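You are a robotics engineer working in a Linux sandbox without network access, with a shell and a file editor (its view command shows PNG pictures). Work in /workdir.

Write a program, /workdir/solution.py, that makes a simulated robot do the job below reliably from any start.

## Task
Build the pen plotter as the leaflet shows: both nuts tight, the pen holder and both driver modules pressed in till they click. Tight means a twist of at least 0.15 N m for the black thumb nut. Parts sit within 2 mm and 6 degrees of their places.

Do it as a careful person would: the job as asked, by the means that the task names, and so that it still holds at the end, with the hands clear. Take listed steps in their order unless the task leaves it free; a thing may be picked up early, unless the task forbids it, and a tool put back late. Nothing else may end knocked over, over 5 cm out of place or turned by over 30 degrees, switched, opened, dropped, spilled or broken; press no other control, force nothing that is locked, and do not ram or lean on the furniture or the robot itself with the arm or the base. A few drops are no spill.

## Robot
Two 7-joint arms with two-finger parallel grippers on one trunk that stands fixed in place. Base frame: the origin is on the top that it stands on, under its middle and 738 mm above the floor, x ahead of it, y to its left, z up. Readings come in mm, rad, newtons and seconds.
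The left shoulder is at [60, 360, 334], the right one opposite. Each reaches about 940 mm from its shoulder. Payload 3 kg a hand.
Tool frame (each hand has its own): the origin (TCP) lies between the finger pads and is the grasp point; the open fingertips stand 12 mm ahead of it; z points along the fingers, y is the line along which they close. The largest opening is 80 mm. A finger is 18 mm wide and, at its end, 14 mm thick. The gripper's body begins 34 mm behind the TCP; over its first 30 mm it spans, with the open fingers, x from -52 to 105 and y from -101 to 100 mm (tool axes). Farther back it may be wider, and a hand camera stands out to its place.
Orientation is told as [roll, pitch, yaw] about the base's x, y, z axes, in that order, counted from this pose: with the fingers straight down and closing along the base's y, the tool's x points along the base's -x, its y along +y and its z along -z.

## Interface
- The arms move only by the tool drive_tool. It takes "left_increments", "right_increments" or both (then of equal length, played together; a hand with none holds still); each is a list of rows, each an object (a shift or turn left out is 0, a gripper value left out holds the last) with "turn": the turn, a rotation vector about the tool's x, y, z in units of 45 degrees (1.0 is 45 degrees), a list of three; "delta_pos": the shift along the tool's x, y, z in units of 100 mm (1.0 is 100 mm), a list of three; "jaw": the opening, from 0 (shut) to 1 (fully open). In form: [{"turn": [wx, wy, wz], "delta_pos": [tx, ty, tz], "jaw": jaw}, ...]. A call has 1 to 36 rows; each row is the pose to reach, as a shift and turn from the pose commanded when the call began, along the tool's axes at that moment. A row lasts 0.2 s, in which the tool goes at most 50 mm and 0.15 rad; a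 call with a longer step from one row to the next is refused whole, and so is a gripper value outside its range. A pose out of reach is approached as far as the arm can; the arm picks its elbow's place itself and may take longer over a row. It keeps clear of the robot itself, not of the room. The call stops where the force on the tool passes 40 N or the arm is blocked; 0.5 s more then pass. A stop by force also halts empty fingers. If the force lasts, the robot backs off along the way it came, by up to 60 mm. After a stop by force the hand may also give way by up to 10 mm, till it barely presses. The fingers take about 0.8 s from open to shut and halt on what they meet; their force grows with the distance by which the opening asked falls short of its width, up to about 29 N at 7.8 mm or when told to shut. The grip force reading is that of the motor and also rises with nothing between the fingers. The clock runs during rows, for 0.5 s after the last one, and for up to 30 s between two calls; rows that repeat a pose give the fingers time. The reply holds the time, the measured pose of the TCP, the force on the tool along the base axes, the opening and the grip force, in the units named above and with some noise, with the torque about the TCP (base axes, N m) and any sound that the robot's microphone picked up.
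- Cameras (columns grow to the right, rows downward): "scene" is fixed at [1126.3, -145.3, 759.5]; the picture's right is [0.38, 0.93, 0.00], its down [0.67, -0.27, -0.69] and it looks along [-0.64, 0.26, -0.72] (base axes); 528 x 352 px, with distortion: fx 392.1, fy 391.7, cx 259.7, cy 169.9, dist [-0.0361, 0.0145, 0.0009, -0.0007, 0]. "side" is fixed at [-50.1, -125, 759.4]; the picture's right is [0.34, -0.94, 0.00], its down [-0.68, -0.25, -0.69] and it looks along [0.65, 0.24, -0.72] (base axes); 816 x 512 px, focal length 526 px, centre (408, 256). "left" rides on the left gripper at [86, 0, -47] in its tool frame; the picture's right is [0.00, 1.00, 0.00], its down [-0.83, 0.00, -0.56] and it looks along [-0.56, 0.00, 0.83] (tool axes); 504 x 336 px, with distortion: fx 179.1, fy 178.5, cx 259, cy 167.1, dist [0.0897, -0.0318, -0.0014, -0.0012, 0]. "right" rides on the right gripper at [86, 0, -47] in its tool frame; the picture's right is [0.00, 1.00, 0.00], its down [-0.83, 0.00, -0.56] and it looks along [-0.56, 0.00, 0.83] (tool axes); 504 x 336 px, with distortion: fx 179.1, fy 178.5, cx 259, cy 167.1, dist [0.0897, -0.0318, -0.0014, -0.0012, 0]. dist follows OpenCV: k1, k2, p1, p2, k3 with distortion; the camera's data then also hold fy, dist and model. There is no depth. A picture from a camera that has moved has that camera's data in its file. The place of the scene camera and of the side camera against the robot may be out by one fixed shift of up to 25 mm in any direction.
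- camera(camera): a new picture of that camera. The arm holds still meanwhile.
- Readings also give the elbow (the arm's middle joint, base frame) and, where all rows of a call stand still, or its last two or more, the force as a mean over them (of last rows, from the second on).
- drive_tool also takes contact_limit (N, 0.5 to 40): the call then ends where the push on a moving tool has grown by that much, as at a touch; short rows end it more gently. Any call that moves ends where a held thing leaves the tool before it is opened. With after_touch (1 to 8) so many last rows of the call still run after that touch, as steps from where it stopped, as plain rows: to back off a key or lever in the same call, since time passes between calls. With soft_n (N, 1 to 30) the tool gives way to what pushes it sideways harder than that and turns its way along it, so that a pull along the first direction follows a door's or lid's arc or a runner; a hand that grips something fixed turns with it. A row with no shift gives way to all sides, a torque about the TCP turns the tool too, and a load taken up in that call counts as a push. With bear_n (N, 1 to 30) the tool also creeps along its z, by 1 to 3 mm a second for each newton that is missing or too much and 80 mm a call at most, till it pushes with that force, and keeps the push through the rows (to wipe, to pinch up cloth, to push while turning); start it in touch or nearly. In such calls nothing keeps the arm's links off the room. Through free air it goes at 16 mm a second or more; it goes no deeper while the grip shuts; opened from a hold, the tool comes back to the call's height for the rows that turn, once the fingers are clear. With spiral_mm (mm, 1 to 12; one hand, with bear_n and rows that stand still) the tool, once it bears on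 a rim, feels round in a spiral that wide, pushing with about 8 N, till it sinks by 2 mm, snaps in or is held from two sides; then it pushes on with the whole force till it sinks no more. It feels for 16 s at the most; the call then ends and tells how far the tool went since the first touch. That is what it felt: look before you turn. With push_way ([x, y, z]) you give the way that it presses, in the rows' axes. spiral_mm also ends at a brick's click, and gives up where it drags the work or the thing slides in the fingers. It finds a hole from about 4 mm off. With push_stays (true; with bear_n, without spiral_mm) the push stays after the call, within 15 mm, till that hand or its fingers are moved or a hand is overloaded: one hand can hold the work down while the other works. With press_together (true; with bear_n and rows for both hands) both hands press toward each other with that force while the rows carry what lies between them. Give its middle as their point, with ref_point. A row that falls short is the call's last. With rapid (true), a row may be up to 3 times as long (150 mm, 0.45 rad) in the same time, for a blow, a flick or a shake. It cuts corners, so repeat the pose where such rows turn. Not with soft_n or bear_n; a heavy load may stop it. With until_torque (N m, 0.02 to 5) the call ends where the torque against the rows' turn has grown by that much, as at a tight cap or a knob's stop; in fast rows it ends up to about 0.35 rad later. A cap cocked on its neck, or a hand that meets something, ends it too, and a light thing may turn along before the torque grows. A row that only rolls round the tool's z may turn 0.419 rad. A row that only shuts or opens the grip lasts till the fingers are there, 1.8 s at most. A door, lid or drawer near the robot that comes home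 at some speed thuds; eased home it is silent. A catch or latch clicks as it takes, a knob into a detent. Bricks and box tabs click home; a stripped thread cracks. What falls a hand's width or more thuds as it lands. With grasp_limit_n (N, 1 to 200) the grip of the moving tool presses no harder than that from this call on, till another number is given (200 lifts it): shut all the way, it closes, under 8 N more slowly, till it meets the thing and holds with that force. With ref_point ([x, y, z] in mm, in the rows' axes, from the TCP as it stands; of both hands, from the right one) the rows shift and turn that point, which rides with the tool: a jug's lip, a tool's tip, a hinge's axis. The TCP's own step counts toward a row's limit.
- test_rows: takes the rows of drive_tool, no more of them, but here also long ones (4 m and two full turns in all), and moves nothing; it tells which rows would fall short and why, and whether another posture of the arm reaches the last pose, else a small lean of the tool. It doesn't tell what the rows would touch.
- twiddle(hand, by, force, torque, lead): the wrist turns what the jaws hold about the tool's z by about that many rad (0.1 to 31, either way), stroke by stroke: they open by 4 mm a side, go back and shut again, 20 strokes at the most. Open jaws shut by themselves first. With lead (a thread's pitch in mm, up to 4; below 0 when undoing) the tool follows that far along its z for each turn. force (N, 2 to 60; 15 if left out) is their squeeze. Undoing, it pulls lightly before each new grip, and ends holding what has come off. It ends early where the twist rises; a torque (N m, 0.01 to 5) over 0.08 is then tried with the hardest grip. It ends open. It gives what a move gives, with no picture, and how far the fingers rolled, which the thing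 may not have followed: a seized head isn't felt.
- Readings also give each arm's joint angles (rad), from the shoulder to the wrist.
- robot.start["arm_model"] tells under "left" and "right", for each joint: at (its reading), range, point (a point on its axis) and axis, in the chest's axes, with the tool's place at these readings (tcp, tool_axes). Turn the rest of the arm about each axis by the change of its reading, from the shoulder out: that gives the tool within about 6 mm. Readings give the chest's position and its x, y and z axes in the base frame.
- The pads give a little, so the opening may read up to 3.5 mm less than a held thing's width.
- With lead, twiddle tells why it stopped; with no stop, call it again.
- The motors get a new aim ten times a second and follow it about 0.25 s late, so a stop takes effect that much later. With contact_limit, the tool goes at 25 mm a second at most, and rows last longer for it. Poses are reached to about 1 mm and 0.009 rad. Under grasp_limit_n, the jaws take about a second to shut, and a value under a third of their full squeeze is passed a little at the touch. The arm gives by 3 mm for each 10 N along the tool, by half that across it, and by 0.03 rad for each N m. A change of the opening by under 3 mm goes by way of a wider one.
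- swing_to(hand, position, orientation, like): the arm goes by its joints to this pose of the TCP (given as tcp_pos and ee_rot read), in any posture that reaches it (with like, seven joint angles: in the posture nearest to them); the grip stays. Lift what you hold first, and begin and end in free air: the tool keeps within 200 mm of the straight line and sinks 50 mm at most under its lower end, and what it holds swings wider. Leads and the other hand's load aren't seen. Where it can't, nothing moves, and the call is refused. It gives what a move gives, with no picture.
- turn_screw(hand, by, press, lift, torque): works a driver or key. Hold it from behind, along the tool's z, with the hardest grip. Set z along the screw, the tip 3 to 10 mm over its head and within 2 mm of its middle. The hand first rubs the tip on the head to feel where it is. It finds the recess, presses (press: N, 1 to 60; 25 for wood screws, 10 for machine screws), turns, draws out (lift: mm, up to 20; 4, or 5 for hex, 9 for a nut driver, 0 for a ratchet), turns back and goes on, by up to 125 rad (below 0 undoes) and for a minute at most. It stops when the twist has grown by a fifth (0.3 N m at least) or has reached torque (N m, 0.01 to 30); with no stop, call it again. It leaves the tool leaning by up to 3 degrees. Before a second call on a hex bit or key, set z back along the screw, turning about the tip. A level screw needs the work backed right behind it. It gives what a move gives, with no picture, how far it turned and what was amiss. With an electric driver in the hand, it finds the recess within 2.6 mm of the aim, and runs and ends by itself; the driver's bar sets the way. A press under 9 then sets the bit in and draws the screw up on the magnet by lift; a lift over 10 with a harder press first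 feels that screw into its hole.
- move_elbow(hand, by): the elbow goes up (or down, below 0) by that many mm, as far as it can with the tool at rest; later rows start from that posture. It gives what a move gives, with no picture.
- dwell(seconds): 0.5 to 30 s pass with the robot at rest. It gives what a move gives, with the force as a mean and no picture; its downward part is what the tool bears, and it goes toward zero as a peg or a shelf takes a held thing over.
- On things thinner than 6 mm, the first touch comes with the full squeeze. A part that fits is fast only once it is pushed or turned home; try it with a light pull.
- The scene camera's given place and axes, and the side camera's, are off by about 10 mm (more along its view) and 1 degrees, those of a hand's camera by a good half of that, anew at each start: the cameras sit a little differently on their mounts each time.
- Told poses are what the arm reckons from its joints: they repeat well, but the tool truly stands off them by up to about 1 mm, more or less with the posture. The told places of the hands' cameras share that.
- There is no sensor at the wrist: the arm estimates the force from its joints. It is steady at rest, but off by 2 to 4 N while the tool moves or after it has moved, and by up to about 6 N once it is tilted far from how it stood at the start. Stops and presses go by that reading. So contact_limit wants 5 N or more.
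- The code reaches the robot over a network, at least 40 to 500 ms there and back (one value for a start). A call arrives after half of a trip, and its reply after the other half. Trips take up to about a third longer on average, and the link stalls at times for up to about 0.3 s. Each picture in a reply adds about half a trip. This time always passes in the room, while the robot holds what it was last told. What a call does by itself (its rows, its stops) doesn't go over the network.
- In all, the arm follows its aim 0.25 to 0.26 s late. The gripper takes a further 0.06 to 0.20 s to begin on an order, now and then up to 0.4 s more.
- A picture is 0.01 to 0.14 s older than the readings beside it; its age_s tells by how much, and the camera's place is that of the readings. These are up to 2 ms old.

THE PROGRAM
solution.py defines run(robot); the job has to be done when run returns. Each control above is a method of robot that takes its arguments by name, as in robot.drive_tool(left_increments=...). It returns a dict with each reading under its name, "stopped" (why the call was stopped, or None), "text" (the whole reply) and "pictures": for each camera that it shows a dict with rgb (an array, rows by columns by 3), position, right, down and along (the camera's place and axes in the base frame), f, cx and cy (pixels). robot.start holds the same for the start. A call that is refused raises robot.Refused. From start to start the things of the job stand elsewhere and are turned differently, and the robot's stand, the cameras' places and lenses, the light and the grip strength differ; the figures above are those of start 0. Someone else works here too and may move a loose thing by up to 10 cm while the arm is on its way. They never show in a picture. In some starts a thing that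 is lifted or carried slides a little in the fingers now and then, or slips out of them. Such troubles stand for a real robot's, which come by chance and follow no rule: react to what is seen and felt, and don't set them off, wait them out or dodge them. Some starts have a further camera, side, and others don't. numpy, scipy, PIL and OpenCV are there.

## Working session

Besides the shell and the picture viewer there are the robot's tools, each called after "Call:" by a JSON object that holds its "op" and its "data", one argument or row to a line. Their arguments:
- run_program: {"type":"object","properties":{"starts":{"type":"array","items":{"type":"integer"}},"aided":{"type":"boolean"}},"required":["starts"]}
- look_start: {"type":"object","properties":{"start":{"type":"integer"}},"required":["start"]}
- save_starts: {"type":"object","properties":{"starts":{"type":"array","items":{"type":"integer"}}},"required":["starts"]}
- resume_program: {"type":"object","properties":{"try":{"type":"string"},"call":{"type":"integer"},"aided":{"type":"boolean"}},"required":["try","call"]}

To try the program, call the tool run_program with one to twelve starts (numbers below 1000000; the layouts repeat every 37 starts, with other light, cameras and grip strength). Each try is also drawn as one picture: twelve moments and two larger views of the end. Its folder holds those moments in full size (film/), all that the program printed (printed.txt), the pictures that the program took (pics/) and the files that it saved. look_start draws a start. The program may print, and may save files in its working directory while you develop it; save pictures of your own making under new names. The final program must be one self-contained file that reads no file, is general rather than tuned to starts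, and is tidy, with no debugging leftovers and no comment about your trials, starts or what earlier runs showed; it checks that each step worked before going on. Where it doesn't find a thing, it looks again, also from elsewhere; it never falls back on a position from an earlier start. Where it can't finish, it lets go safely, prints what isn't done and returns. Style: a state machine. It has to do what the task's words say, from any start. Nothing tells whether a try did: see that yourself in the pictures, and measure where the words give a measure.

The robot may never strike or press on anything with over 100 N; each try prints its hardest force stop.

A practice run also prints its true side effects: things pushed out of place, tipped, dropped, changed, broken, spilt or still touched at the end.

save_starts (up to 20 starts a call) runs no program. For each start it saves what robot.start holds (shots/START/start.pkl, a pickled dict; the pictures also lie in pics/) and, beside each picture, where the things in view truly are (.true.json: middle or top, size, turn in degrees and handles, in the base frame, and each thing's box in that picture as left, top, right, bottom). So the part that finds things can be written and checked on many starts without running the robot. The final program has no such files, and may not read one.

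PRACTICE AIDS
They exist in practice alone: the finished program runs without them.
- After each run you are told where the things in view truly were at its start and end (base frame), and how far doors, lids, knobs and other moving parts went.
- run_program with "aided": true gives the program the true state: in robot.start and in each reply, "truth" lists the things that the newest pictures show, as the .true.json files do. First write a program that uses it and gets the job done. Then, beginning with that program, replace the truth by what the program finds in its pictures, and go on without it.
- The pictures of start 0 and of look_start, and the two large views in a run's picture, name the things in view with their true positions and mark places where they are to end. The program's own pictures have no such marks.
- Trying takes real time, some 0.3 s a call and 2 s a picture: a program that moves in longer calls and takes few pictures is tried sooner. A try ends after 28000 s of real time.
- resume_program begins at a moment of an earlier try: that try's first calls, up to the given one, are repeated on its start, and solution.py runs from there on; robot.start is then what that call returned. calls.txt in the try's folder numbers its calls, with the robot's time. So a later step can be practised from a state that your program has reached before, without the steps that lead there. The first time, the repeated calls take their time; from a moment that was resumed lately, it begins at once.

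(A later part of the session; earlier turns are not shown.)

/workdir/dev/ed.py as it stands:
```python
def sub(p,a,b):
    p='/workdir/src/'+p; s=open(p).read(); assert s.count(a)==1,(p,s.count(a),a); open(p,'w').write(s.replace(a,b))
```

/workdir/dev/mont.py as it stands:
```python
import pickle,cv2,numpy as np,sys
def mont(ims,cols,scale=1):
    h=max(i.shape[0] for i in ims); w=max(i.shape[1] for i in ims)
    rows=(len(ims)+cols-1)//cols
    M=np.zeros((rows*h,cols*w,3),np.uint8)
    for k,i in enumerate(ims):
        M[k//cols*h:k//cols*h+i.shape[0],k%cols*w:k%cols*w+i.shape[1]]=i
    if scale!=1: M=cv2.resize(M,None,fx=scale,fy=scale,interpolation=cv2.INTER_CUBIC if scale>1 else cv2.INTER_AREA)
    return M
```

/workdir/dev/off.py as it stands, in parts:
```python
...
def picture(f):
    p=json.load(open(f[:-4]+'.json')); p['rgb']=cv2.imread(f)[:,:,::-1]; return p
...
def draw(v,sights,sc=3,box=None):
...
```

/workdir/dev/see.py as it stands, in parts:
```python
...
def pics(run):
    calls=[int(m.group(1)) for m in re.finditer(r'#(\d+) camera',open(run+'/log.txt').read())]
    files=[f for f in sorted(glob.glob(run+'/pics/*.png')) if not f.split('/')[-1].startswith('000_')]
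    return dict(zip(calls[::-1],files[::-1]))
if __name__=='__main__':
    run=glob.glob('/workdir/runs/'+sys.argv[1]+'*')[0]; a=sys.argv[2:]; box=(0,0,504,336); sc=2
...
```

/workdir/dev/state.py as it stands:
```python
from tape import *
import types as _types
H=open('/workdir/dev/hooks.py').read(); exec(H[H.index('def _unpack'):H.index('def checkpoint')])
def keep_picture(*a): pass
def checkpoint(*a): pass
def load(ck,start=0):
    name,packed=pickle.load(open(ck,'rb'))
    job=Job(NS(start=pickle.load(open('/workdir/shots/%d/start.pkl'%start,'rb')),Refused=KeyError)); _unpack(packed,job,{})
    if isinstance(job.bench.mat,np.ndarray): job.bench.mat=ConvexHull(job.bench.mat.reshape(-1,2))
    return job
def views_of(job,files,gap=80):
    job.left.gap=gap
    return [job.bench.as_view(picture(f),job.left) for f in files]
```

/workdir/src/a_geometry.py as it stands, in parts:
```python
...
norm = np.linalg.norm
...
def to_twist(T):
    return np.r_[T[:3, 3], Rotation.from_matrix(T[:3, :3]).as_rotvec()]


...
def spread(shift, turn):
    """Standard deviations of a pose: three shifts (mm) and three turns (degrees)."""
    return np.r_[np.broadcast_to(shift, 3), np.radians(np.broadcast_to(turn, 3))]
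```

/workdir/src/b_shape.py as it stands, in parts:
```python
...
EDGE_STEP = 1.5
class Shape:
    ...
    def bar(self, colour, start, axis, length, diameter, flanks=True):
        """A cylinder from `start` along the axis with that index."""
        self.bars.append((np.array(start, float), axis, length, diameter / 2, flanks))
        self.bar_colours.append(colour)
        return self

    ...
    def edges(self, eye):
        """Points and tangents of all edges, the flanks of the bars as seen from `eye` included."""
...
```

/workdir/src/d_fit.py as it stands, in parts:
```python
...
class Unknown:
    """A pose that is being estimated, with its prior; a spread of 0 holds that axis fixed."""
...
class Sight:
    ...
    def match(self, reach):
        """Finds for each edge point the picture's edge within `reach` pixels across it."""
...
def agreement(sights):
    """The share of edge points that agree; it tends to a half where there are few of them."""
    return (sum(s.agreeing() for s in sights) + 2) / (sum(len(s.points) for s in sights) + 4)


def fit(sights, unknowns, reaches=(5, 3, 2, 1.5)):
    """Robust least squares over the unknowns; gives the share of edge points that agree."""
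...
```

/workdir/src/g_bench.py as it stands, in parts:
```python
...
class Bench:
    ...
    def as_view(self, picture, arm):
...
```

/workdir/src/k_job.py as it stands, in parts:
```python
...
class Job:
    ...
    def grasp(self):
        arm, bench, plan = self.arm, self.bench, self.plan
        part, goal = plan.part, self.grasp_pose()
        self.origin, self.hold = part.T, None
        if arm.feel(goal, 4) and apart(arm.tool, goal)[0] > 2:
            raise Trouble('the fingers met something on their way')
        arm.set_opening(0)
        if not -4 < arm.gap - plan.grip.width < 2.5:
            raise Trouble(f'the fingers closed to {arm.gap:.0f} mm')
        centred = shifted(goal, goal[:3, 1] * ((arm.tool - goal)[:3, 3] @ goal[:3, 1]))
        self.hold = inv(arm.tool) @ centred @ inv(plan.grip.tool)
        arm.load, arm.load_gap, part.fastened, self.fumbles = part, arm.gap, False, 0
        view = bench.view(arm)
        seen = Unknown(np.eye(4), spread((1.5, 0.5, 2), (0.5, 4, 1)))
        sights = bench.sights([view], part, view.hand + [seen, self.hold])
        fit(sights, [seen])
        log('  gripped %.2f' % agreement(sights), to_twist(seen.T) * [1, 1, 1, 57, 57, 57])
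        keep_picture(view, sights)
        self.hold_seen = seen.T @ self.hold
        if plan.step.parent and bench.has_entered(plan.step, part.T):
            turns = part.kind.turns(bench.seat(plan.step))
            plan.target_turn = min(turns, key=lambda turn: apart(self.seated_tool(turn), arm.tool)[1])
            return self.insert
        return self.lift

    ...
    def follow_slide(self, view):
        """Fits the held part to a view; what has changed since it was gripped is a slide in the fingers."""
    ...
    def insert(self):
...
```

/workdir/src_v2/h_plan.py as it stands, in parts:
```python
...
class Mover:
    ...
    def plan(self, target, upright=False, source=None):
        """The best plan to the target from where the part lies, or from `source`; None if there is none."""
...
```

View /workdir/v/see.png

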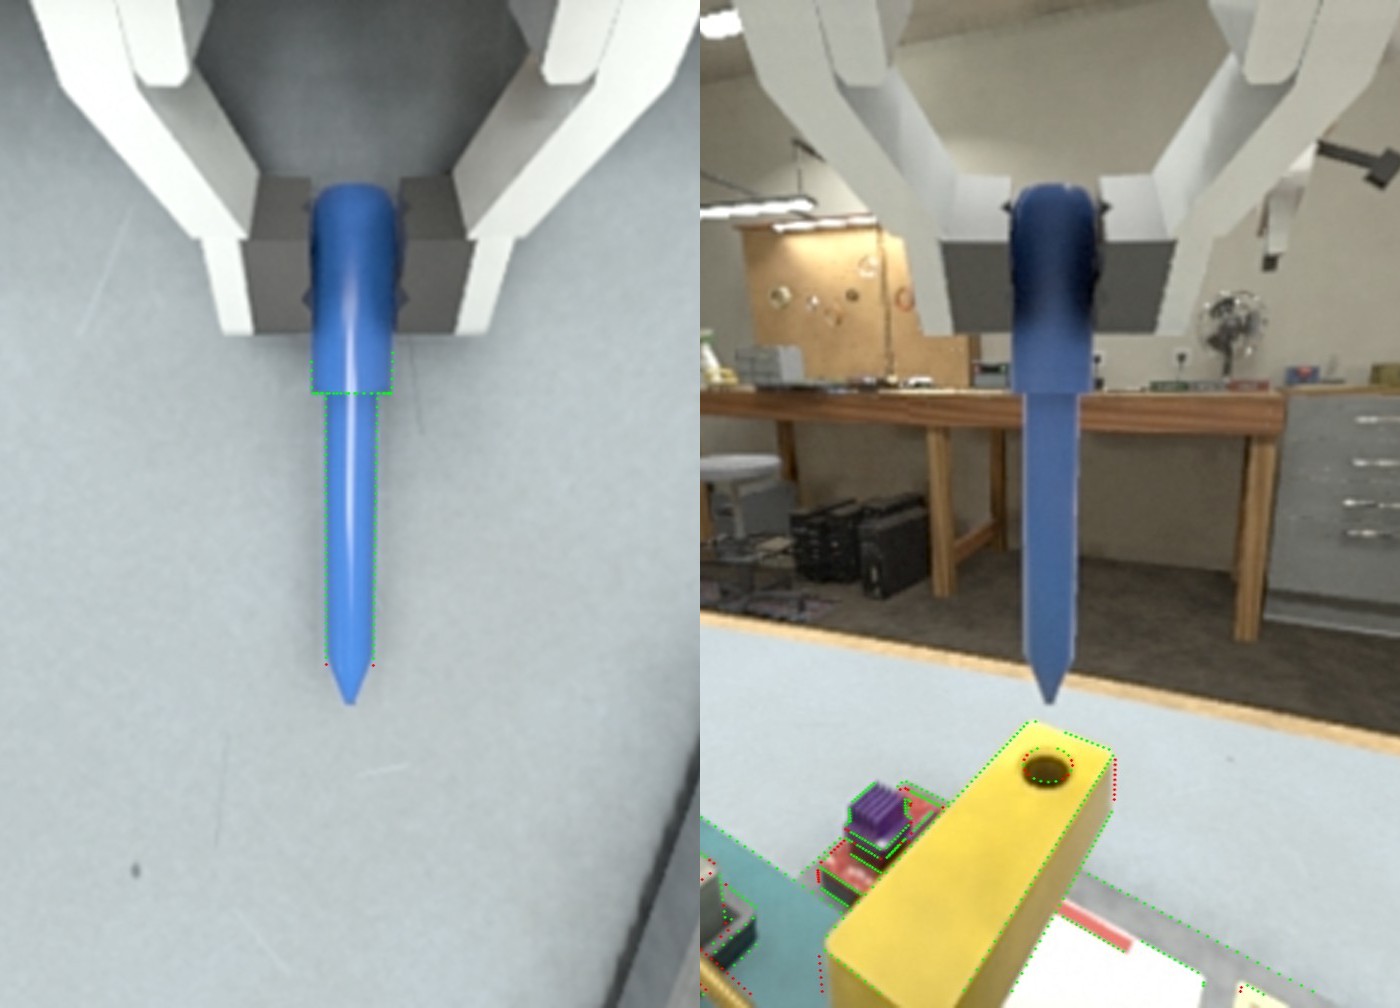

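```bash
cd /workdir; cat src/b_shape.py; sed -n 1,60p src/c_parts.py; cat dev/tape.py
```

```text
# ----------------------------------------------------------------------------
# Shapes: coloured boxes and round bars, with the edges that a picture shows of them
# ----------------------------------------------------------------------------

EDGE_STEP = 1.5


class Shape:
    def __init__(self):
        self.boxes, self.box_colours = np.zeros((0, 2, 3)), []
        self.bars, self.bar_colours = [], []
        self.marks = []
        self.points = np.zeros((0, 3))
        self.tangents = np.zeros((0, 3))

    def line(self, a, b, trim=1.5):
        a, b = np.array(a, float), np.array(b, float)
        length = norm(b - a)
        if length > 2 * trim + 1:
            steps = np.linspace(trim, length - trim, min(70, int(length / EDGE_STEP + 0.37)))
            self._add_edge(a + np.outer(steps / length, b - a), (b - a) / length)
        return self

    def rectangle(self, x, y, z, width, depth):
        corners = [(x + i * width / 2, y + j * depth / 2, z) for i, j in ((-1, -1), (1, -1), (1, 1), (-1, 1))]
        for k in range(4):
            self.line(corners[k - 1], corners[k])
        return self

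    def circle(self, x, y, z, diameter):
        angles = np.linspace(0, 2 * np.pi, max(16, int(np.pi * diameter / EDGE_STEP)), endpoint=False)
        cos, sin, nil = np.cos(angles), np.sin(angles), 0 * angles
        self._add_edge(np.c_[cos, sin, nil] * diameter / 2 + (x, y, z), np.c_[-sin, cos, nil])
        return self

    def solid(self, colour, x, y, foot, top, width, depth):
        """A box without edges."""
        corners = [(x - width / 2, y - depth / 2, foot), (x + width / 2, y + depth / 2, top)]
        self.boxes = np.concatenate([self.boxes, [corners]])
        self.box_colours.append(colour)
        return self

    def block(self, colour, x, y, foot, top, width, depth, foot_edge=True):
        self.solid(colour, x, y, foot, top, width, depth).rectangle(x, y, top, width, depth)
        for i, j in itertools.product((-0.5, 0.5), repeat=2):
            self.line((x + i * width, y + j * depth, foot), (x + i * width, y + j * depth, top), 2)
        return self.rectangle(x, y, foot, width, depth) if foot_edge else self

    def pocket(self, colour, x, y, foot, top, width, depth, wall, mouth=1.3):
        """Four walls round a hollow whose visible rim lies `mouth` under their top."""
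        for side in (-1, 1):
            self.solid(colour, x + side * (width - wall) / 2, y, foot, top - mouth, wall, depth)
            self.solid(colour, x, y + side * (depth - wall) / 2, foot, top - mouth, width, wall)
            self.solid(colour, x + side * (width - 1) / 2, y, foot, top, 1, depth)
            self.solid(colour, x, y + side * (depth - 1) / 2, foot, top, width, 1)
        self.rectangle(x, y, top - mouth, width - 2 * wall, depth - 2 * wall)
        return self.rectangle(x, y, top, width, depth).rectangle(x, y, foot, width, depth)

    def bar(self, colour, start, axis, length, diameter, flanks=True):
        """A cylinder from `start` along the axis with that index."""
        self.bars.append((np.array(start, float), axis, length, diameter / 2, flanks))
        self.bar_colours.append(colour)
        return self

    def drum(self, colour, foot, top, diameter):
        self.circle(0, 0, foot, diameter).circle(0, 0, top, diameter)
        return self.bar(colour, (0, 0, foot), 2, top - foot, diameter)

    def label(self, colour, x, y, z, width, depth):
        self.marks.append((colour, np.array([x, y, z]), np.array([width / 2, depth / 2, 0.1]), np.inf))
        return self.rectangle(x, y, z, width, depth)

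    def hole(self, x, y, z, diameter):
        self.marks.append(('black', np.array([x, y, z]), np.array([diameter / 2, diameter / 2, 0.1]), 2))
        return self.circle(x, y, z, diameter)

    def _add_edge(self, points, tangents):
        self.points = np.vstack([self.points, points])
        self.tangents = np.vstack([self.tangents, np.broadcast_to(tangents, points.shape)])

    def edges(self, eye):
        """Points and tangents of all edges, the flanks of the bars as seen from `eye` included."""
        points, tangents = [self.points], [self.tangents]
        for start, axis, length, radius, flanks in self.bars:
            along = np.eye(3)[axis]
            toward = (eye - start) * (1 - along)
            distance = norm(toward)
            if not flanks or distance < radius + 2:
                continue
            toward /= distance
            cos = radius / distance
            steps = np.linspace(1, length - 1, max(2, int(length / EDGE_STEP + 0.37)))
            for side in (-1, 1):
                flank = radius * (cos * toward + side * np.sqrt(1 - cos * cos) * np.cross(along, toward))
                points.append(start + flank + np.outer(steps, along))
                tangents.append(np.tile(along, (len(steps), 1)))
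        return np.vstack(points), np.vstack(tangents)

    def depths(self, eye, rays, margin=0.0):
        """For each solid and ray from `eye`, the multiple of the ray at which it enters, or infinity."""
        rays = np.where(np.abs(rays) < 1e-9, 1e-9, rays)
        enter, leave = np.zeros((len(self.boxes), len(rays))), np.inf
        for k in range(3):
            a = (self.boxes[:, :1, k] - margin - eye[k]) / rays[:, k]
            b = (self.boxes[:, 1:, k] + margin - eye[k]) / rays[:, k]
            enter, leave = np.maximum(enter, np.minimum(a, b)), np.minimum(leave, np.maximum(a, b))
        depths = [np.where((0 < enter) & (enter < leave), enter, np.inf)]
        for start, axis, length, radius, _ in self.bars:
            across = [k for k in range(3) if k != axis]
            offset, flat = (eye - start)[across], rays[:, across]
            square = (flat * flat).sum(1)
            middle = -(flat @ offset) / square
            half = np.sqrt(np.maximum(middle ** 2 - (offset @ offset - (radius + margin) ** 2) / square, 0))
            a = (start[axis] - margin - eye[axis]) / rays[:, axis]
            b = (start[axis] + length + margin - eye[axis]) / rays[:, axis]
            enter, leave = np.maximum(middle - half, np.minimum(a, b)), np.minimum(middle + half, np.maximum(a, b))
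            depths.append(np.where((0 < enter) & (enter < leave), enter, np.inf))
        return np.vstack(depths)

    def hides(self, eye, points, margin):
        """Which of the points are hidden from `eye` by this shape, grown by `margin`."""
        rays = points - eye
        return self.depths(eye, rays, margin).min(0) < 1 - max(0.5, 3 * margin) / norm(rays, axis=1)

    def paint(self, eye, rays):
        """For each ray the index of the colour that it meets (-1 for none), and its depth."""
        depths = self.depths(eye, rays)
        depth = depths.min(0)
        hit = np.flatnonzero(np.isfinite(depth))
        colours = np.full(len(rays), -1)
        palette = np.array([COLOURS.index(colour) for colour in self.box_colours + self.bar_colours])
        colours[hit] = palette[depths[:, hit].argmin(0)]
        points = eye + rays[hit] * depth[hit, None]
        for colour, middle, half, order in self.marks:
            colours[hit[norm((points - middle) / half, order, axis=1) < 1]] = COLOURS.index(colour)
        return colours, depth

    def cloud(self, step):
        """Points all over the shape's solids, about `step` apart."""
        def run(low, high):
            return np.linspace(low, high, int((high - low) / step) + 2)
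        points = []
        for low, high in self.boxes:
            grid = np.stack(np.meshgrid(*map(run, low, high)), -1).reshape(-1, 3)
            points.append(grid[((grid == low) | (grid == high)).any(1)])
        for start, axis, length, radius, _ in self.bars:
            angles = np.linspace(0, 2 * np.pi, 4 * max(3, int(2 * radius / step)), endpoint=False)
            ring = np.roll(np.c_[0 * angles, np.cos(angles), np.sin(angles)], axis, 1) * radius
            points += [start + ring + k * np.eye(3)[axis] for k in run(0, length)]
        return np.vstack(points)

    @cached_property
    def probes(self):
        """A few hundred points spread through the shape's outline, to sample its colours by."""
        points = self.cloud(np.ptp(self.cloud(50), axis=0).max() / 50)
        points = points[np.random.default_rng(0).permutation(len(points))[:300]]
        return points + 0.06 * (points.mean(0) - points)

    def centre_of_mass(self):
        masses = [np.prod(high - low) for low, high in self.boxes]
        masses += [np.pi * radius ** 2 * length for _, _, length, radius, _ in self.bars]
        middles = [*self.boxes.mean(1)]
        middles += [start + np.eye(3)[axis] * length / 2 for start, axis, length, *_ in self.bars]
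        return np.average(middles, 0, masses)

    def distances(self, points):
        """How far each point lies outside the shape; below 0 inside."""
        beyond = np.maximum(self.boxes[:, None, 0] - points, points - self.boxes[:, None, 1])
        for start, axis, length, radius, _ in self.bars:
            along, across = (points - start)[:, axis], norm(np.delete(points - start, axis, 1), axis=1)
            beyond = np.concatenate([beyond, [np.c_[across - radius, -along, along - length]]])
        return (norm(np.maximum(beyond, 0), axis=2) + np.minimum(beyond.max(2), 0)).min(0)


# ----------------------------------------------------------------------------
# The kit. Each part's frame has x to the right, y to the back and z up from its foot,
# as the part sits in the plotter; the base's origin lies on its top face.
# ----------------------------------------------------------------------------

# Each colour as ranges of warmth, greenness and brightness: logarithms, counted from the mat's.
TONES = {
    'mat': ((-0.04, 0.025), (-0.02, 0.02), (-0.6, 0.3)),
    'steel': ((0.05, 0.14), (-0.04, 0.02), (-0.55, 0.5)),
    'grey': ((0.05, 0.3), (-0.01, 0.04), (-0.9, 0.5)),
    'slate': ((-0.1, 0.2), (-0.04, 0.1), (-3, -0.45)),
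    'black': ((-0.4, 1.8), (-0.3, 0.5), (-3, -0.85)),
    'plug': ((-0.1, 0.3), (-0.08, 0.1), (-3, -0.35)),
    'white': ((0, 0.18), (-0.04, 0.03), (0.27, 0.9)),
    'paper': ((0.11, 0.24), (-0.02, 0.04), (-0.7, 0.5)),
    'cream': ((0.23, 0.5), (0.045, 0.12), (-0.3, 0.5)),
    'teal': ((-0.7, -0.15), (0.06, 0.35), (-1.4, 0.2)),
    'red': ((0.3, 1.4), (-0.5, -0.09), (-1.3, 0.3)),
    'yellow': ((0.85, 2.3), (0.22, 0.8), (-1.4, 0.4)),
    'purple': ((-0.5, 0.25), (-0.8, -0.2), (-1.6, 0.2)),
    'blue': ((-1.5, -0.35), (-0.25, 0.02), (-1.4, 0.1)),
    'orange': ((0.45, 1.3), (-0.04, 0.11), (-0.6, 0.4)),
    'brass': ((0.2, 1.2), (0, 0.22), (-1.0, 0.2)),
    'wood': ((0.42, 0.9), (0.01, 0.12), (-1.1, 0.3)),
    'table': ((0.25, 1.1), (0, 0.16), (-1.1, 0.5)),
}
TONE_SOFTNESS = (0.025, 0.025, 0.15)
COLOURS = list(TONES)
MAT_TOP = 2.0
STUDS = ((-88, 30), (88, 30))


def base_shape():
    shape = Shape().block('steel', 0, 0, -12, -1, 212, 170).label('cream', -71, -70.9, -1, 60.4, 11.2)
    for x, y in ((-18, 57), (-18, -57), (44, -66.4), (88, -66.4)):
        shape.bar('steel', (x, y, 0), 2, 6, 5.2)
    for x, y in STUDS:
        shape.bar('steel', (x, y, 0), 2, 82, 5.8)
    return shape


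def sled_shape():
    shape = Shape().block('slate', 0, 0, 0, 7.7, 56, 130).hole(-18, 57, 7.7, 6.6).hole(-18, -57, 7.7, 6.6)
    shape.hole(-18, 57, 0, 6.6).hole(-18, -57, 0, 6.6)
    shape.pocket('slate', 14, 48, 7.7, 13.7, 25, 25, 3).block('grey', -6, -18, 7.7, 21.6, 30, 40, False)
    shape.bar('grey', (-23, -48, 9.3), 1, 96, 3, False).bar('grey', (3, -48, 9.3), 1, 84, 3, False)
    return shape.bar('grey', (-6, -6, 21.6), 2, 5, 5).bar('grey', (-6, -30, 21.6), 2, 5, 5)


def motor_shape():
    shape = Shape().block('grey', 0, 0, 0.4, 17.3, 16.9, 16.9).label('orange', 0, 2, 17.3, 10.1, 8.2)
    return shape.bar('brass', (0, -59, 10), 1, 50, 2.9)


def bed_shape():
    shape = Shape().block('white', 0, 0, 0, 8.9, 58, 58)
    return shape.label('red', 0, 26, 8.9, 22, 4).label('red', 0, -26, 8.9, 22, 4)


def controller_shape():
from off import *
from types import SimpleNamespace as NS
def tape(run):
    f=open(glob.glob('/workdir/runs/'+run+'*')[0]+'/tape.pkl','rb'); out=[]
    while True:
        try: out.append(pickle.load(f))
        except EOFError: return out
```

```bash
cd /workdir; cat dev/off.py; python3 - <<'E'
import sys; sys.path.insert(0,'dev')
from ed import sub
sub('src/b_shape.py','''    def bar(self, colour, start, axis, length, diameter, flanks=True):
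        """A cylinder from `start` along the axis with that index."""
        self.bars.append((np.array(start, float), axis, length, diameter / 2, flanks))
''','''    def bar(self, colour, start, axis, length, diameter, flare=0):
        """A cylinder from `start` along the axis with that index; its flanks widen by `flare`, or show no edges."""
        self.bars.append((np.array(start, float), axis, length, diameter / 2, flare))
''')
sub('src/b_shape.py','''        for start, axis, length, radius, flanks in self.bars:
            along = np.eye(3)[axis]
            toward = (eye - start) * (1 - along)
            distance = norm(toward)
            if not flanks or distance < radius + 2:
                continue
            toward /= distance
            cos = radius / distance
            steps = np.linspace(1, length - 1, max(2, int(length / EDGE_STEP + 0.37)))
            for side in (-1, 1):
                flank = radius * (cos * toward + side * np.sqrt(1 - cos * cos) * np.cross(along, toward))
                points.append(start + flank + np.outer(steps, along))
                tangents.append(np.tile(along, (len(steps), 1)))
''','''        for start, axis, length, radius, flare in self.bars:
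            along = np.eye(3)[axis]
            toward = (eye - start) * (1 - along)
            distance = norm(toward)
            if flare is None or distance < abs(radius + flare * (eye - start)[axis]) + 2:
                continue
            toward /= distance
            cos = (radius + flare * (eye - start)[axis]) / distance
            steps = np.linspace(1, length - 1, max(2, int(length / EDGE_STEP + 0.37)))
            for side in (-1, 1):
                outward = cos * toward + side * np.sqrt(1 - cos * cos) * np.cross(along, toward)
                points.append(start + radius * outward + np.outer(steps, along + flare * outward))
                tangents.append(np.tile(along + flare * outward, (len(steps), 1)))
''')
E
grep -n "False)" src/c_parts.py src/*.py | sort -u | cut -c1-190; ls runs/022_start3/pics | head -30; sed -n 60,190p src/c_parts.py
```

```text
import sys,pickle,glob,os,json,time; sys.path.insert(0,'/workdir/dev')
SRC=''.join(open(f).read() for f in sorted(glob.glob('/workdir/src/*.py')))
exec(compile(SRC,'SRC','exec'))
from mont import mont
from truth import truth
np.set_printoptions(precision=2,suppress=True,linewidth=170)
def picture(f):
    p=json.load(open(f[:-4]+'.json')); p['rgb']=cv2.imread(f)[:,:,::-1]; return p
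def mkview(f,mount,gap=80,slack=(0.4,0.06)):
    v=View(picture(f)); v.name=f
    v.tool=v.told@inv(CAMERA); v.slack=Unknown(np.eye(4),spread(*slack))
    v.links=[v.tool,v.slack,CAMERA,mount]; v.blockers=[(hand_shape(gap),[v.tool,v.slack])]
    return v
def draw(v,sights,sc=3,box=None):
    im=cv2.resize((255*(v.rgb/255)**0.7).astype(np.uint8)[:,:,::-1],None,fx=sc,fy=sc,interpolation=cv2.INTER_CUBIC)
    for s in sights:
        if s.view is not v or not len(s.points): continue
        uv=v.pixels(apply(s.to_camera(),s.points))[0]; m=s.misfit()
        for (x,y),mm,st in zip(uv,m,s.strength):
            col=(0,255,0) if abs(mm)<0.8 and st>LEAST_EDGE else (0,0,255)
            cv2.circle(im,(int(((x+.5)*sc-.5)*16),int(((y+.5)*sc-.5)*16)),12,col,-1,cv2.LINE_AA,4)
    if box is not None: im=im[max(0,box[1])*sc:box[3]*sc,max(0,box[0])*sc:box[2]*sc]
    return np.ascontiguousarray(im[::-1,::-1])
def ortho(v,T,x0,x1,y0,y1,z,res):
    xs,ys=np.meshgrid(np.arange(x0,x1,res),np.arange(y1,y0,-res))
    uv,ins=v.project(apply(T,np.stack([xs,ys,0*xs+z],-1)))
    im=(255*(np.clip(v.sample(v.rgb,uv),0,255)/255)**0.7).astype(np.uint8)[:,:,::-1]*ins[...,None].astype(np.uint8)
    return np.ascontiguousarray(im)
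def grid(im,x0,x1,y0,y1,res,step=10):
    for x in range(int(np.ceil(x0/step)*step),int(x1),step):
        u=int(round((x-x0)/res)); cv2.line(im,(u,0),(u,6),(0,255,255)); cv2.putText(im,str(x),(u-8,18),0,0.35,(0,255,255))
        for y in range(int(np.ceil(y0/step)*step),int(y1),step): cv2.circle(im,(u,int(round((y1-y)/res))),1,(0,255,255),-1)
    for y in range(int(np.ceil(y0/step)*step),int(y1),step):
        w=int(round((y1-y)/res)); cv2.putText(im,str(y),(2,w+3),0,0.35,(0,255,255))
    return im
NAMES={'plotter base':'base','bed sled':'sled','paper bed':'bed','plotter gantry':'gantry','sled motor':'motor','spacer tube':'spacer','controller board':'controller','plotter pen':'pen','black thumb nut':'nut','driver module':'module','pen holder':'holder','pen plotter leaflet':'leaflet'}
def true_poses(things):
    out=[]
    for t in things:
        k=NAMES.get(t['name'])
        if k is None: continue
        T=pose(t['centre'][0],t['centre'][1],t['foot_top_z'][0],t['yaw'])
        if k=='base': T=raised(T,16)
        if k=='nut' and T[2,3]<2: T[2,3]=2
        if k=='motor': T=T@pose(0,24.5)
        if k=='leaflet': T=T@pose(0,-96,1,roll=63)
        out.append((k,T))
        if k=='holder': out.append(('rack',raised(T@pose(24,-31),-6)))
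    return out
VERBOSE=[False]
def log(*a):
    if VERBOSE[0]: print(*a)
def attitude(T):
    return '%s h%.0f p%.0f r%.0f' % (T[:3, 3].round(), heading_of(T), np.degrees(np.arctan2(T[2, 0], -T[2, 2])), np.degrees(np.arcsin(T[2, 1])))
from types import SimpleNamespace as NS
def true_job(s):
    robot=NS(start=pickle.load(open(f'/workdir/shots/{s}/start.pkl','rb')))
    J=Job(robot); B=J.bench; B.mat=ConvexHull(np.array([[170,-90],[885,-90],[885,400],[170,400]],float))
    for k,T in true_poses(truth(s)):
        t=next(t for t in B.things if t.kind.name==k and t.T is None); B.put(t,T)
    return J
TRIED=[]
def keep_tried(hunt,how,t):
    T=t[3]; P=apply(T,hunt.kind.cloud); prop=min([th.kind.shape.distances(apply(inv(th.T),P)).min() for th in hunt.known if th.kind is not LEAFLET]+[99])
    TRIED.append(dict(how=how,score=t[0]-0.1*(how!='leaning'),edges=t[1],q=t[2],T=T,prop=prop,low=P[:,2].min()))
def keep_picture(*a): pass
src/b_shape.py:147:            angles = np.linspace(0, 2 * np.pi, 4 * max(3, int(2 * radius / step)), endpoint=False)
src/b_shape.py:31:        angles = np.linspace(0, 2 * np.pi, max(16, int(np.pi * diameter / EDGE_STEP)), endpoint=False)
src/c_parts.py:104:    return Shape().block('paper', 0, 148.5, -3, 0, 420 + 2 * margin, 297, False)
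src/c_parts.py:45:    shape.pocket('slate', 14, 48, 7.7, 13.7, 25, 25, 3).block('grey', -6, -18, 7.7, 21.6, 30, 40, False)
src/c_parts.py:46:    shape.bar('grey', (-23, -48, 9.3), 1, 96, 3, False).bar('grey', (3, -48, 9.3), 1, 84, 3, False)
src/c_parts.py:69:        shape.block('purple', 3.17 * k, 0, 11.2, 21, 1.4, 13, False)
src/c_parts.py:81:    return shape.bar('grey', (-69, 14, 11.5), 0, 97, 3, False)
src/c_parts.py:86:    return shape.bar('slate', (0, 0, 0), 2, 5.3, 13, False).circle(0, 0, 0, 12.6).hole(0, 0, 0, 6.6)
src/c_parts.py:95:    shape = Shape().bar('blue', (0, 0, 8), 2, 55, 9.5).bar('blue', (0, 0, 0), 2, 8, 4, False)
src/c_parts.py:96:    return shape.bar('blue', (0, 0, 63), 2, 29, 14.6).circle(0, 0, 63, 14.6).bar('blue', (0, 0, 92), 2, 3, 9, False)
src/f_hunt.py:119:    def score(self, T, borne=False):
src/f_hunt.py:28:        axes = np.linalg.svd((kind.cloud - kind.middle) @ (np.eye(3) - np.outer(side, side)), False)[2][:2]
src/j_plan.py:24:    def __init__(self, bench, part, setbacks, *absent, cramped=False):
635_left.json
635_left.png
641_left.json
641_left.png
643_left.json
643_left.png
652_left.json
652_left.png
654_left.json
654_left.png
656_left.json
656_left.png
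658_left.json
658_left.png
660_left.json
660_left.png
663_left.json
663_left.png
666_left.json
666_left.png
668_left.json
668_left.png
672_left.json
672_left.png
675_left.json
675_left.png
681_left.json
681_left.png
683_left.json
683_left.png
def controller_shape():
    shape = Shape().block('red', 0, 0, 0, 8.8, 58, 42).hole(-22, -14, 8.8, 6).hole(22, -14, 8.8, 6)
    shape.hole(-22, -14, 0, 6).hole(22, -14, 0, 6)
    return shape.pocket('black', -14, 6, 8.8, 15.7, 19.2, 12.2, 2.3).pocket('black', 14, 6, 8.8, 15.7, 19.2, 12.2, 2.3)


def module_shape():
    shape = Shape().block('plug', 0, 0, 0, 7.3, 14, 7).block('purple', 0, 0, 7.3, 11.2, 20, 15)
    for k in range(-2, 3):
        shape.block('purple', 3.17 * k, 0, 11.2, 21, 1.4, 13, False)
    return shape


def spacer_shape():
    return Shape().drum('grey', 0, 63.8, 19.8).hole(0, 0, 63.8, 6.4).hole(0, 0, 0, 6.4)


def gantry_shape():
    shape = Shape().block('teal', 0, 0, 0, 9.8, 202, 36).hole(-88, 0, 9.8, 6.7).hole(88, 0, 9.8, 6.7)
    shape.hole(-88, 0, 0, 6.7).hole(88, 0, 0, 6.7)
    shape.pocket('slate', 46, 5, 9.8, 15.8, 25, 25, 3).pocket('slate', -6, -6, 9.8, 19.8, 20, 14, 2.9)
    return shape.bar('grey', (-69, 14, 11.5), 0, 97, 3, False)


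def nut_shape():
    shape = Shape().drum('slate', 5.3, 14.5, 24.2).hole(0, 0, 14.5, 6.2)
    return shape.bar('slate', (0, 0, 0), 2, 5.3, 13, False).circle(0, 0, 0, 12.6).hole(0, 0, 0, 6.6)


def holder_shape():
    shape = Shape().block('yellow', 0, 0, 10, 24, 22, 60).block('yellow', 0, 23, 0, 10, 14, 8)
    return shape.hole(0, -19, 24, 10.5).hole(0, -19, 10, 10.5)


def pen_shape():
    shape = Shape().bar('blue', (0, 0, 8), 2, 55, 9.5).bar('blue', (0, 0, 0), 2, 8, 4, False)
    return shape.bar('blue', (0, 0, 63), 2, 29, 14.6).circle(0, 0, 63, 14.6).bar('blue', (0, 0, 92), 2, 3, 9, False)


def rack_shape():
    return Shape().block('wood', 0, 0, 0, 16, 100, 160).block('wood', 28, 29, 16, 40, 26, 26)


def leaflet_shape(margin=0):
    return Shape().block('paper', 0, 148.5, -3, 0, 420 + 2 * margin, 297, False)


def hand_shape(gap):
    """The gripper in its tool frame; the first four boxes are the fingers."""
    shape = Shape()
    for side in (-1, 1):
        shape.solid('black', 0, side * (gap / 2 + 7), -6, 12, 19, 14)
        shape.solid('grey', 0, side * (gap / 2 + 13), -34, -6, 23, 26)
    shape.solid('grey', 0, 0, -60, -34, 44, 204).solid('grey', 0, 0, -126, -60, 54, 208)
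    shape.solid('grey', 0, 0, -126, -55, 66, 90).solid('grey', 0, 22, -170, -115, 88, 132)
    shape.solid('black', -40.5, 0, -84, -43, 25, 38)
    return shape.solid('black', 87.5, 0, -84, -46, 37, 26).solid('black', 52.5, 0, -98, -62, 55, 12)


@dataclass
class Pinch:
    """Where the fingers may take a part: closing along its x or y, their tips one of `floors` above its foot."""
    across: str
    width: float
    floors: tuple
    height: float
    shifts: tuple = (0,)
    cost: float = 0
    centre: tuple = (0, 0)


class Kind:
    """A sort of part. `rest` is how it lies as supplied, and it looks the same after a turn by `symmetry`.
    One whose place is hard to measure is given more `room` than its shape takes."""

    def __init__(self, name, shape, rest, symmetry, pinches=(), room=None):
        self.name, self.shape, self.rest, self.symmetry, self.pinches = name, shape, rest, symmetry, pinches
        self.room = room or shape
        self.size = np.ptp(shape.cloud(50), axis=0).max()
        self.cloud = self.room.cloud(np.clip(self.size / 40, 3, 8))
        self.middle = (self.cloud.min(0) + self.cloud.max(0)) / 2
        self.balance = shape.centre_of_mass()
        self.hull = ConvexHull(self.cloud)
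        self.corners = self.cloud[self.hull.vertices]
        turns = [pose(roll=180)] if symmetry == ROUND else [pose(roll=180), pose(pitch=180), pose(yaw=180)]
        turns += [pose(pitch=90), pose(pitch=-90)] * (name in ('motor', 'module'))
        self.flips = [pose(*self.middle) @ turn @ pose(*-self.middle) for turn in turns]

    def settle(self, downs):
        """For directions of gravity in the part's frame, those that hold once it has toppled to rest."""
        normals = self.hull.equations[:, :3]
        heights = -normals @ self.balance - self.hull.equations[:, 3]
        for _ in range(6):
            downs = normals[(downs @ (normals.T / heights)).argmax(1)]
        return downs

    def toppled(self, T):
        """The pose to which it tips from T on a level surface."""
        down = T[:3, :3] @ self.settle(-T[2:3, :3])[0]
        corners = apply(T, self.corners)
        pivot = corners[corners[:, 2].argmin()]
        T = frame(Rotation.align_vectors([-Z], [down])[0].as_matrix(), pivot) @ pose(*-pivot) @ T
        return raised(T, pivot[2] - apply(T, self.corners)[:, 2].min())

    def stands(self, T):
        """Whether it stands on its foot in the pose T."""
        return max(T[2, 2], -T[2, :3] @ self.settle(-Z[None])[0]) > np.cos(np.radians(2.5))

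    def turns(self, T):
        """The turns about its own axis that leave it looking as it does in the pose T."""
        return np.arange(0, 360, self.symmetry) if self.symmetry else np.arange(0, 360, 15) - yaw_of(T)


ROUND = 0
ON_MAT = pose(z=MAT_TOP)
BASE = Kind('base', base_shape(), pose(z=18), 360)
RACK = Kind('rack', rack_shape(), ON_MAT, 360)
LEAFLET = Kind('leaflet', leaflet_shape(), pose(z=4, roll=62.5), 360, room=leaflet_shape(50))
SLED = Kind('sled', sled_shape(), ON_MAT, 360, [
    Pinch('x', 56, (1.5, 3.5), 5, (-8, -16, 0, -24)), Pinch('y', 40, (12, 15), 17, cost=3, centre=(-6, -18))])
MOTOR = Kind('motor', motor_shape(), ON_MAT, 360, [
    Pinch('x', 18, (7.5, 10.5), 12, (-1,)), Pinch('y', 18, (12.7,), 15, cost=6)])
BED = Kind('bed', bed_shape(), ON_MAT, 180, [
    Pinch('x', 58, (1.5, 4), 5, (0, -8, 8)), Pinch('y', 58, (1.5, 4), 5, (0, -8, 8))])
CONTROLLER = Kind('controller', controller_shape(), ON_MAT, 360, [
    Pinch('y', 42, (1.5, 4), 5, (0, -6, -12, -16)), Pinch('x', 58, (1.5, 4), 5, (0, -6, 6))])
MODULE = Kind('module', module_shape(), pose(z=11), 180, [Pinch('x', 14, (13.5,), 17), Pinch('y', 13, (13.2,), 17)])
SPACER = Kind('spacer', spacer_shape(), ON_MAT, ROUND, [Pinch('y', 20, (46,), 55)])
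GANTRY = Kind('gantry', gantry_shape(), ON_MAT, 360, [Pinch('y', 36, (1.5, 4.5), 6, (2, -8, 12))])
NUT = Kind('nut', nut_shape(), ON_MAT, ROUND, [Pinch('y', 24, (3,), 10)])
HOLDER = Kind('holder', holder_shape(), pose(z=8), 360, [Traceback (most recent call last):
  File "<stdin>", line 3, in <module>
  File "/workdir/dev/ed.py", line 2, in sub
    p='/workdir/src/'+p; s=open(p).read(); assert s.count(a)==1,(p,s.count(a),a); open(p,'w').write(s.replace(a,b))
                           ~~~~^^^
FileNotFoundError: [Errno 2] No such file or directory: '/workdir/src/src/b_shape.py'
```

```bash
cd /workdir; python3 - <<'E'
import sys; sys.path.insert(0,'dev')
from ed import sub
sub('b_shape.py','''    def bar(self, colour, start, axis, length, diameter, flanks=True):
        """A cylinder from `start` along the axis with that index."""
        self.bars.append((np.array(start, float), axis, length, diameter / 2, flanks))
''','''    def bar(self, colour, start, axis, length, diameter, flare=0):
        """A cylinder from `start` along the axis with that index. Its flanks lean out by `flare`; None hides them."""
        self.bars.append((np.array(start, float), axis, length, diameter / 2, flare))
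''')
sub('b_shape.py','''        for start, axis, length, radius, flanks in self.bars:
            along = np.eye(3)[axis]
            toward = (eye - start) * (1 - along)
            distance = norm(toward)
            if not flanks or distance < radius + 2:
                continue
            toward /= distance
            cos = radius / distance
            steps = np.linspace(1, length - 1, max(2, int(length / EDGE_STEP + 0.37)))
            for side in (-1, 1):
                flank = radius * (cos * toward + side * np.sqrt(1 - cos * cos) * np.cross(along, toward))
                points.append(start + flank + np.outer(steps, along))
                tangents.append(np.tile(along, (len(steps), 1)))
''','''        for start, axis, length, radius, flare in self.bars:
            along = np.eye(3)[axis]
            toward = (eye - start) * (1 - along)
            distance = norm(toward)
            if flare is None or distance < abs(radius + flare * (eye - start)[axis]) + 2:
                continue
            toward /= distance
            cos = (radius + flare * (eye - start)[axis]) / distance
            steps = np.linspace(1, length - 1, max(2, int(length / EDGE_STEP + 0.37)))
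            for side in (-1, 1):
                outward = cos * toward + side * np.sqrt(1 - cos * cos) * np.cross(along, toward)
                points.append(start + radius * outward + np.outer(steps, along + flare * outward))
                tangents.append(np.tile(along + flare * outward, (len(steps), 1)))
''')
sub('c_parts.py',"1, 96, 3, False).bar('grey', (3, -48, 9.3), 1, 84, 3, False)","1, 96, 3, None).bar('grey', (3, -48, 9.3), 1, 84, 3, None)")
sub('c_parts.py',"0, 97, 3, False)","0, 97, 3, None)")
sub('c_parts.py',"2, 5.3, 13, False)","2, 5.3, 13, None)")
sub('c_parts.py',"2, 3, 9, False)","2, 3, 9, None)")
sub('c_parts.py',"2, 8, 4, False)","2, 8, 2, 0.47)")
E
cat dev/z.py; grep -n "bars" src/*.py | grep -v b_shape; ls runs/022_start3/pics | wc -l;  ls runs/022_start3/ck | sed -n 1,30p | tr '\n' ' '
```

```text
# z.py RUN x,y,z half calls... : zoomed crops round a 3D point
from off import *
from see import pics
run=glob.glob('/workdir/runs/'+sys.argv[1]+'*')[0]; P=pics(run); pt=np.array(list(map(float,sys.argv[2].split(',')))); h=int(sys.argv[3]); ims=[]
for n in sys.argv[4:]:
    v=View(picture(P[int(n)])); u,w=np.clip(v.project(pt[None])[0][0],0,(503,335)).astype(int)
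    im=np.pad((255*(v.rgb/255)**0.7).astype(np.uint8)[:,:,::-1],((h,h),(h,h),(0,0)))[w:w+2*h,u:u+2*h][::-1,::-1]
    im=cv2.resize(im,(380,380),interpolation=cv2.INTER_CUBIC); cv2.putText(im,n,(4,16),0,0.6,(0,255,255),2); ims.append(im)
cv2.imwrite('/workdir/v/see.png',mont(ims,min(4,len(ims))))
src/f_find.py:105:    for (start, axis, length, *_), colour in zip(shape.bars, shape.bar_colours):
src/j_plan.py:131:        """The longest level shift that nothing bars the part from, in each direction; those to most room first."""
212
582_approach.pkl 582_choose.pkl 590_drag.pkl 594_back_off.pkl 596_choose.pkl 596_search.pkl 608_approach.pkl 608_choose.pkl 614_grasp.pkl 617_lift.pkl 618_carry.pkl 619_align.pkl 621_insert.pkl 622_release.pkl 624_choose.pkl 624_search.pkl 636_approach.pkl 636_choose.pkl 642_grasp.pkl 645_lift.pkl 646_carry.pkl 648_align.pkl 652_insert.pkl 656_release.pkl 659_choose.pkl 659_search.pkl 671_approach.pkl 671_choose.pkl 677_grasp.pkl 680_lift.pkl 
```

```bash
cd /workdir; cat dev/see.py | head -30; cat > dev/pn.py <<'E'
# replay grasp + align fits of a held part
from state import *
from see import pics
VERBOSE[0]=True
def replay(run,grasp,aligns,draws):
    R=glob.glob('/workdir/runs/'+run+'*')[0]; P=pics(R)
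    job=load(R+'/ck/%03d_lift.pkl'%grasp); arm=job.arm; part=job.plan.part
    view=job.bench.as_view(picture(P[grasp]),arm)
    seen = Unknown(np.eye(4), spread((1.5, 0.5, 2), (0.5, 4, 1)))
    sights = job.bench.sights([view], part, view.hand + [seen, job.hold]); fit(sights,[seen])
    print('gripped %.2f' % agreement(sights), to_twist(seen.T) * [1, 1, 1, 57, 57, 57], seen.error*[1,1,1,57,57,57]); draws.append(draw(view,sights,6,(215,90,305,290)))
    hs=seen.T@job.hold
    job=load(R+'/ck/%03d_align.pkl'%(aligns-1)); job.hold_seen=hs
    view=job.bench.as_view(picture(P[aligns]),job.arm); job.follow_slide(view)
    s=job.bench.sights([view],job.plan.part,view.hand+[job.hold_seen]); s[0].match(2); draws.append(draw(view,s,6,(215,90,305,290)))
if __name__=='__main__':
    D=[]
    replay('022_start3',645,649,D); replay('022_start3',783,788,D)
    cv2.imwrite('/workdir/v/see.png',np.hstack(D)[:, :])
E
export OMP_NUM_THREADS=1 OPENBLAS_NUM_THREADS=1; cd dev; timeout 200 python3 pn.py
```

```text
# see.py RUN out.png [crop x0,y0,x1,y1 in rotated 1x pixels] calls...   (f123 = overlay, 123 = raw)
import sys,glob,re,cv2,numpy as np; sys.path.insert(0,'/workdir/dev')
from mont import mont
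def pics(run):
    calls=[int(m.group(1)) for m in re.finditer(r'#(\d+) camera',open(run+'/log.txt').read())]
    files=[f for f in sorted(glob.glob(run+'/pics/*.png')) if not f.split('/')[-1].startswith('000_')]
    return dict(zip(calls[::-1],files[::-1]))
if __name__=='__main__':
    run=glob.glob('/workdir/runs/'+sys.argv[1]+'*')[0]; a=sys.argv[2:]; box=(0,0,504,336); sc=2
    if ',' in a[0]: box=list(map(int,a[0].split(','))); a=a[1:]; sc=3 if box[2]-box[0]<260 else 2
    P=pics(run); ims=[]
    for n in a:
        if n[0]=='f': im=cv2.resize(cv2.imread(run+'/fit%03d.jpg'%int(n[1:])),None,fx=sc/3,fy=sc/3,interpolation=cv2.INTER_AREA)
        else:
            im=cv2.imread(P[int(n)]); im=(255*(im/255)**0.7).astype(np.uint8)
            if 'left' in P[int(n)] or 'right' in P[int(n)]: im=im[::-1,::-1]
            im=cv2.resize(im,None,fx=sc,fy=sc,interpolation=cv2.INTER_CUBIC)
        im=np.ascontiguousarray(im[box[1]*sc:box[3]*sc,box[0]*sc:box[2]*sc]); cv2.putText(im,n,(4,16),0,0.6,(0,255,255),2); ims.append(im)
    cv2.imwrite('/workdir/v/see.png',mont(ims,min(len(ims),max(1,1600//ims[0].shape[1]))))
gripped 0.97 [ 0.36  0.17  0.08  0.02  0.06 -0.23] [0.97 0.18 0.82 0.43 1.   0.53]
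  load [0.64 0.61 0.64 0.63] [ 3.8   0.09  5.68 -0.29  5.48 -0.02] middle [515.56 132.22 173.73]
  SLID
gripped 0.96 [ 0.54  0.28 -0.19 -0.12 -0.31  0.18] [0.98 0.18 0.84 0.43 1.02 0.53]
  load [0.91 0.8  0.53 0.39] [ 1.22 -0.19  0.05  0.    0.    0.  ] middle [516.35 127.6  180.09]
  SLID
```

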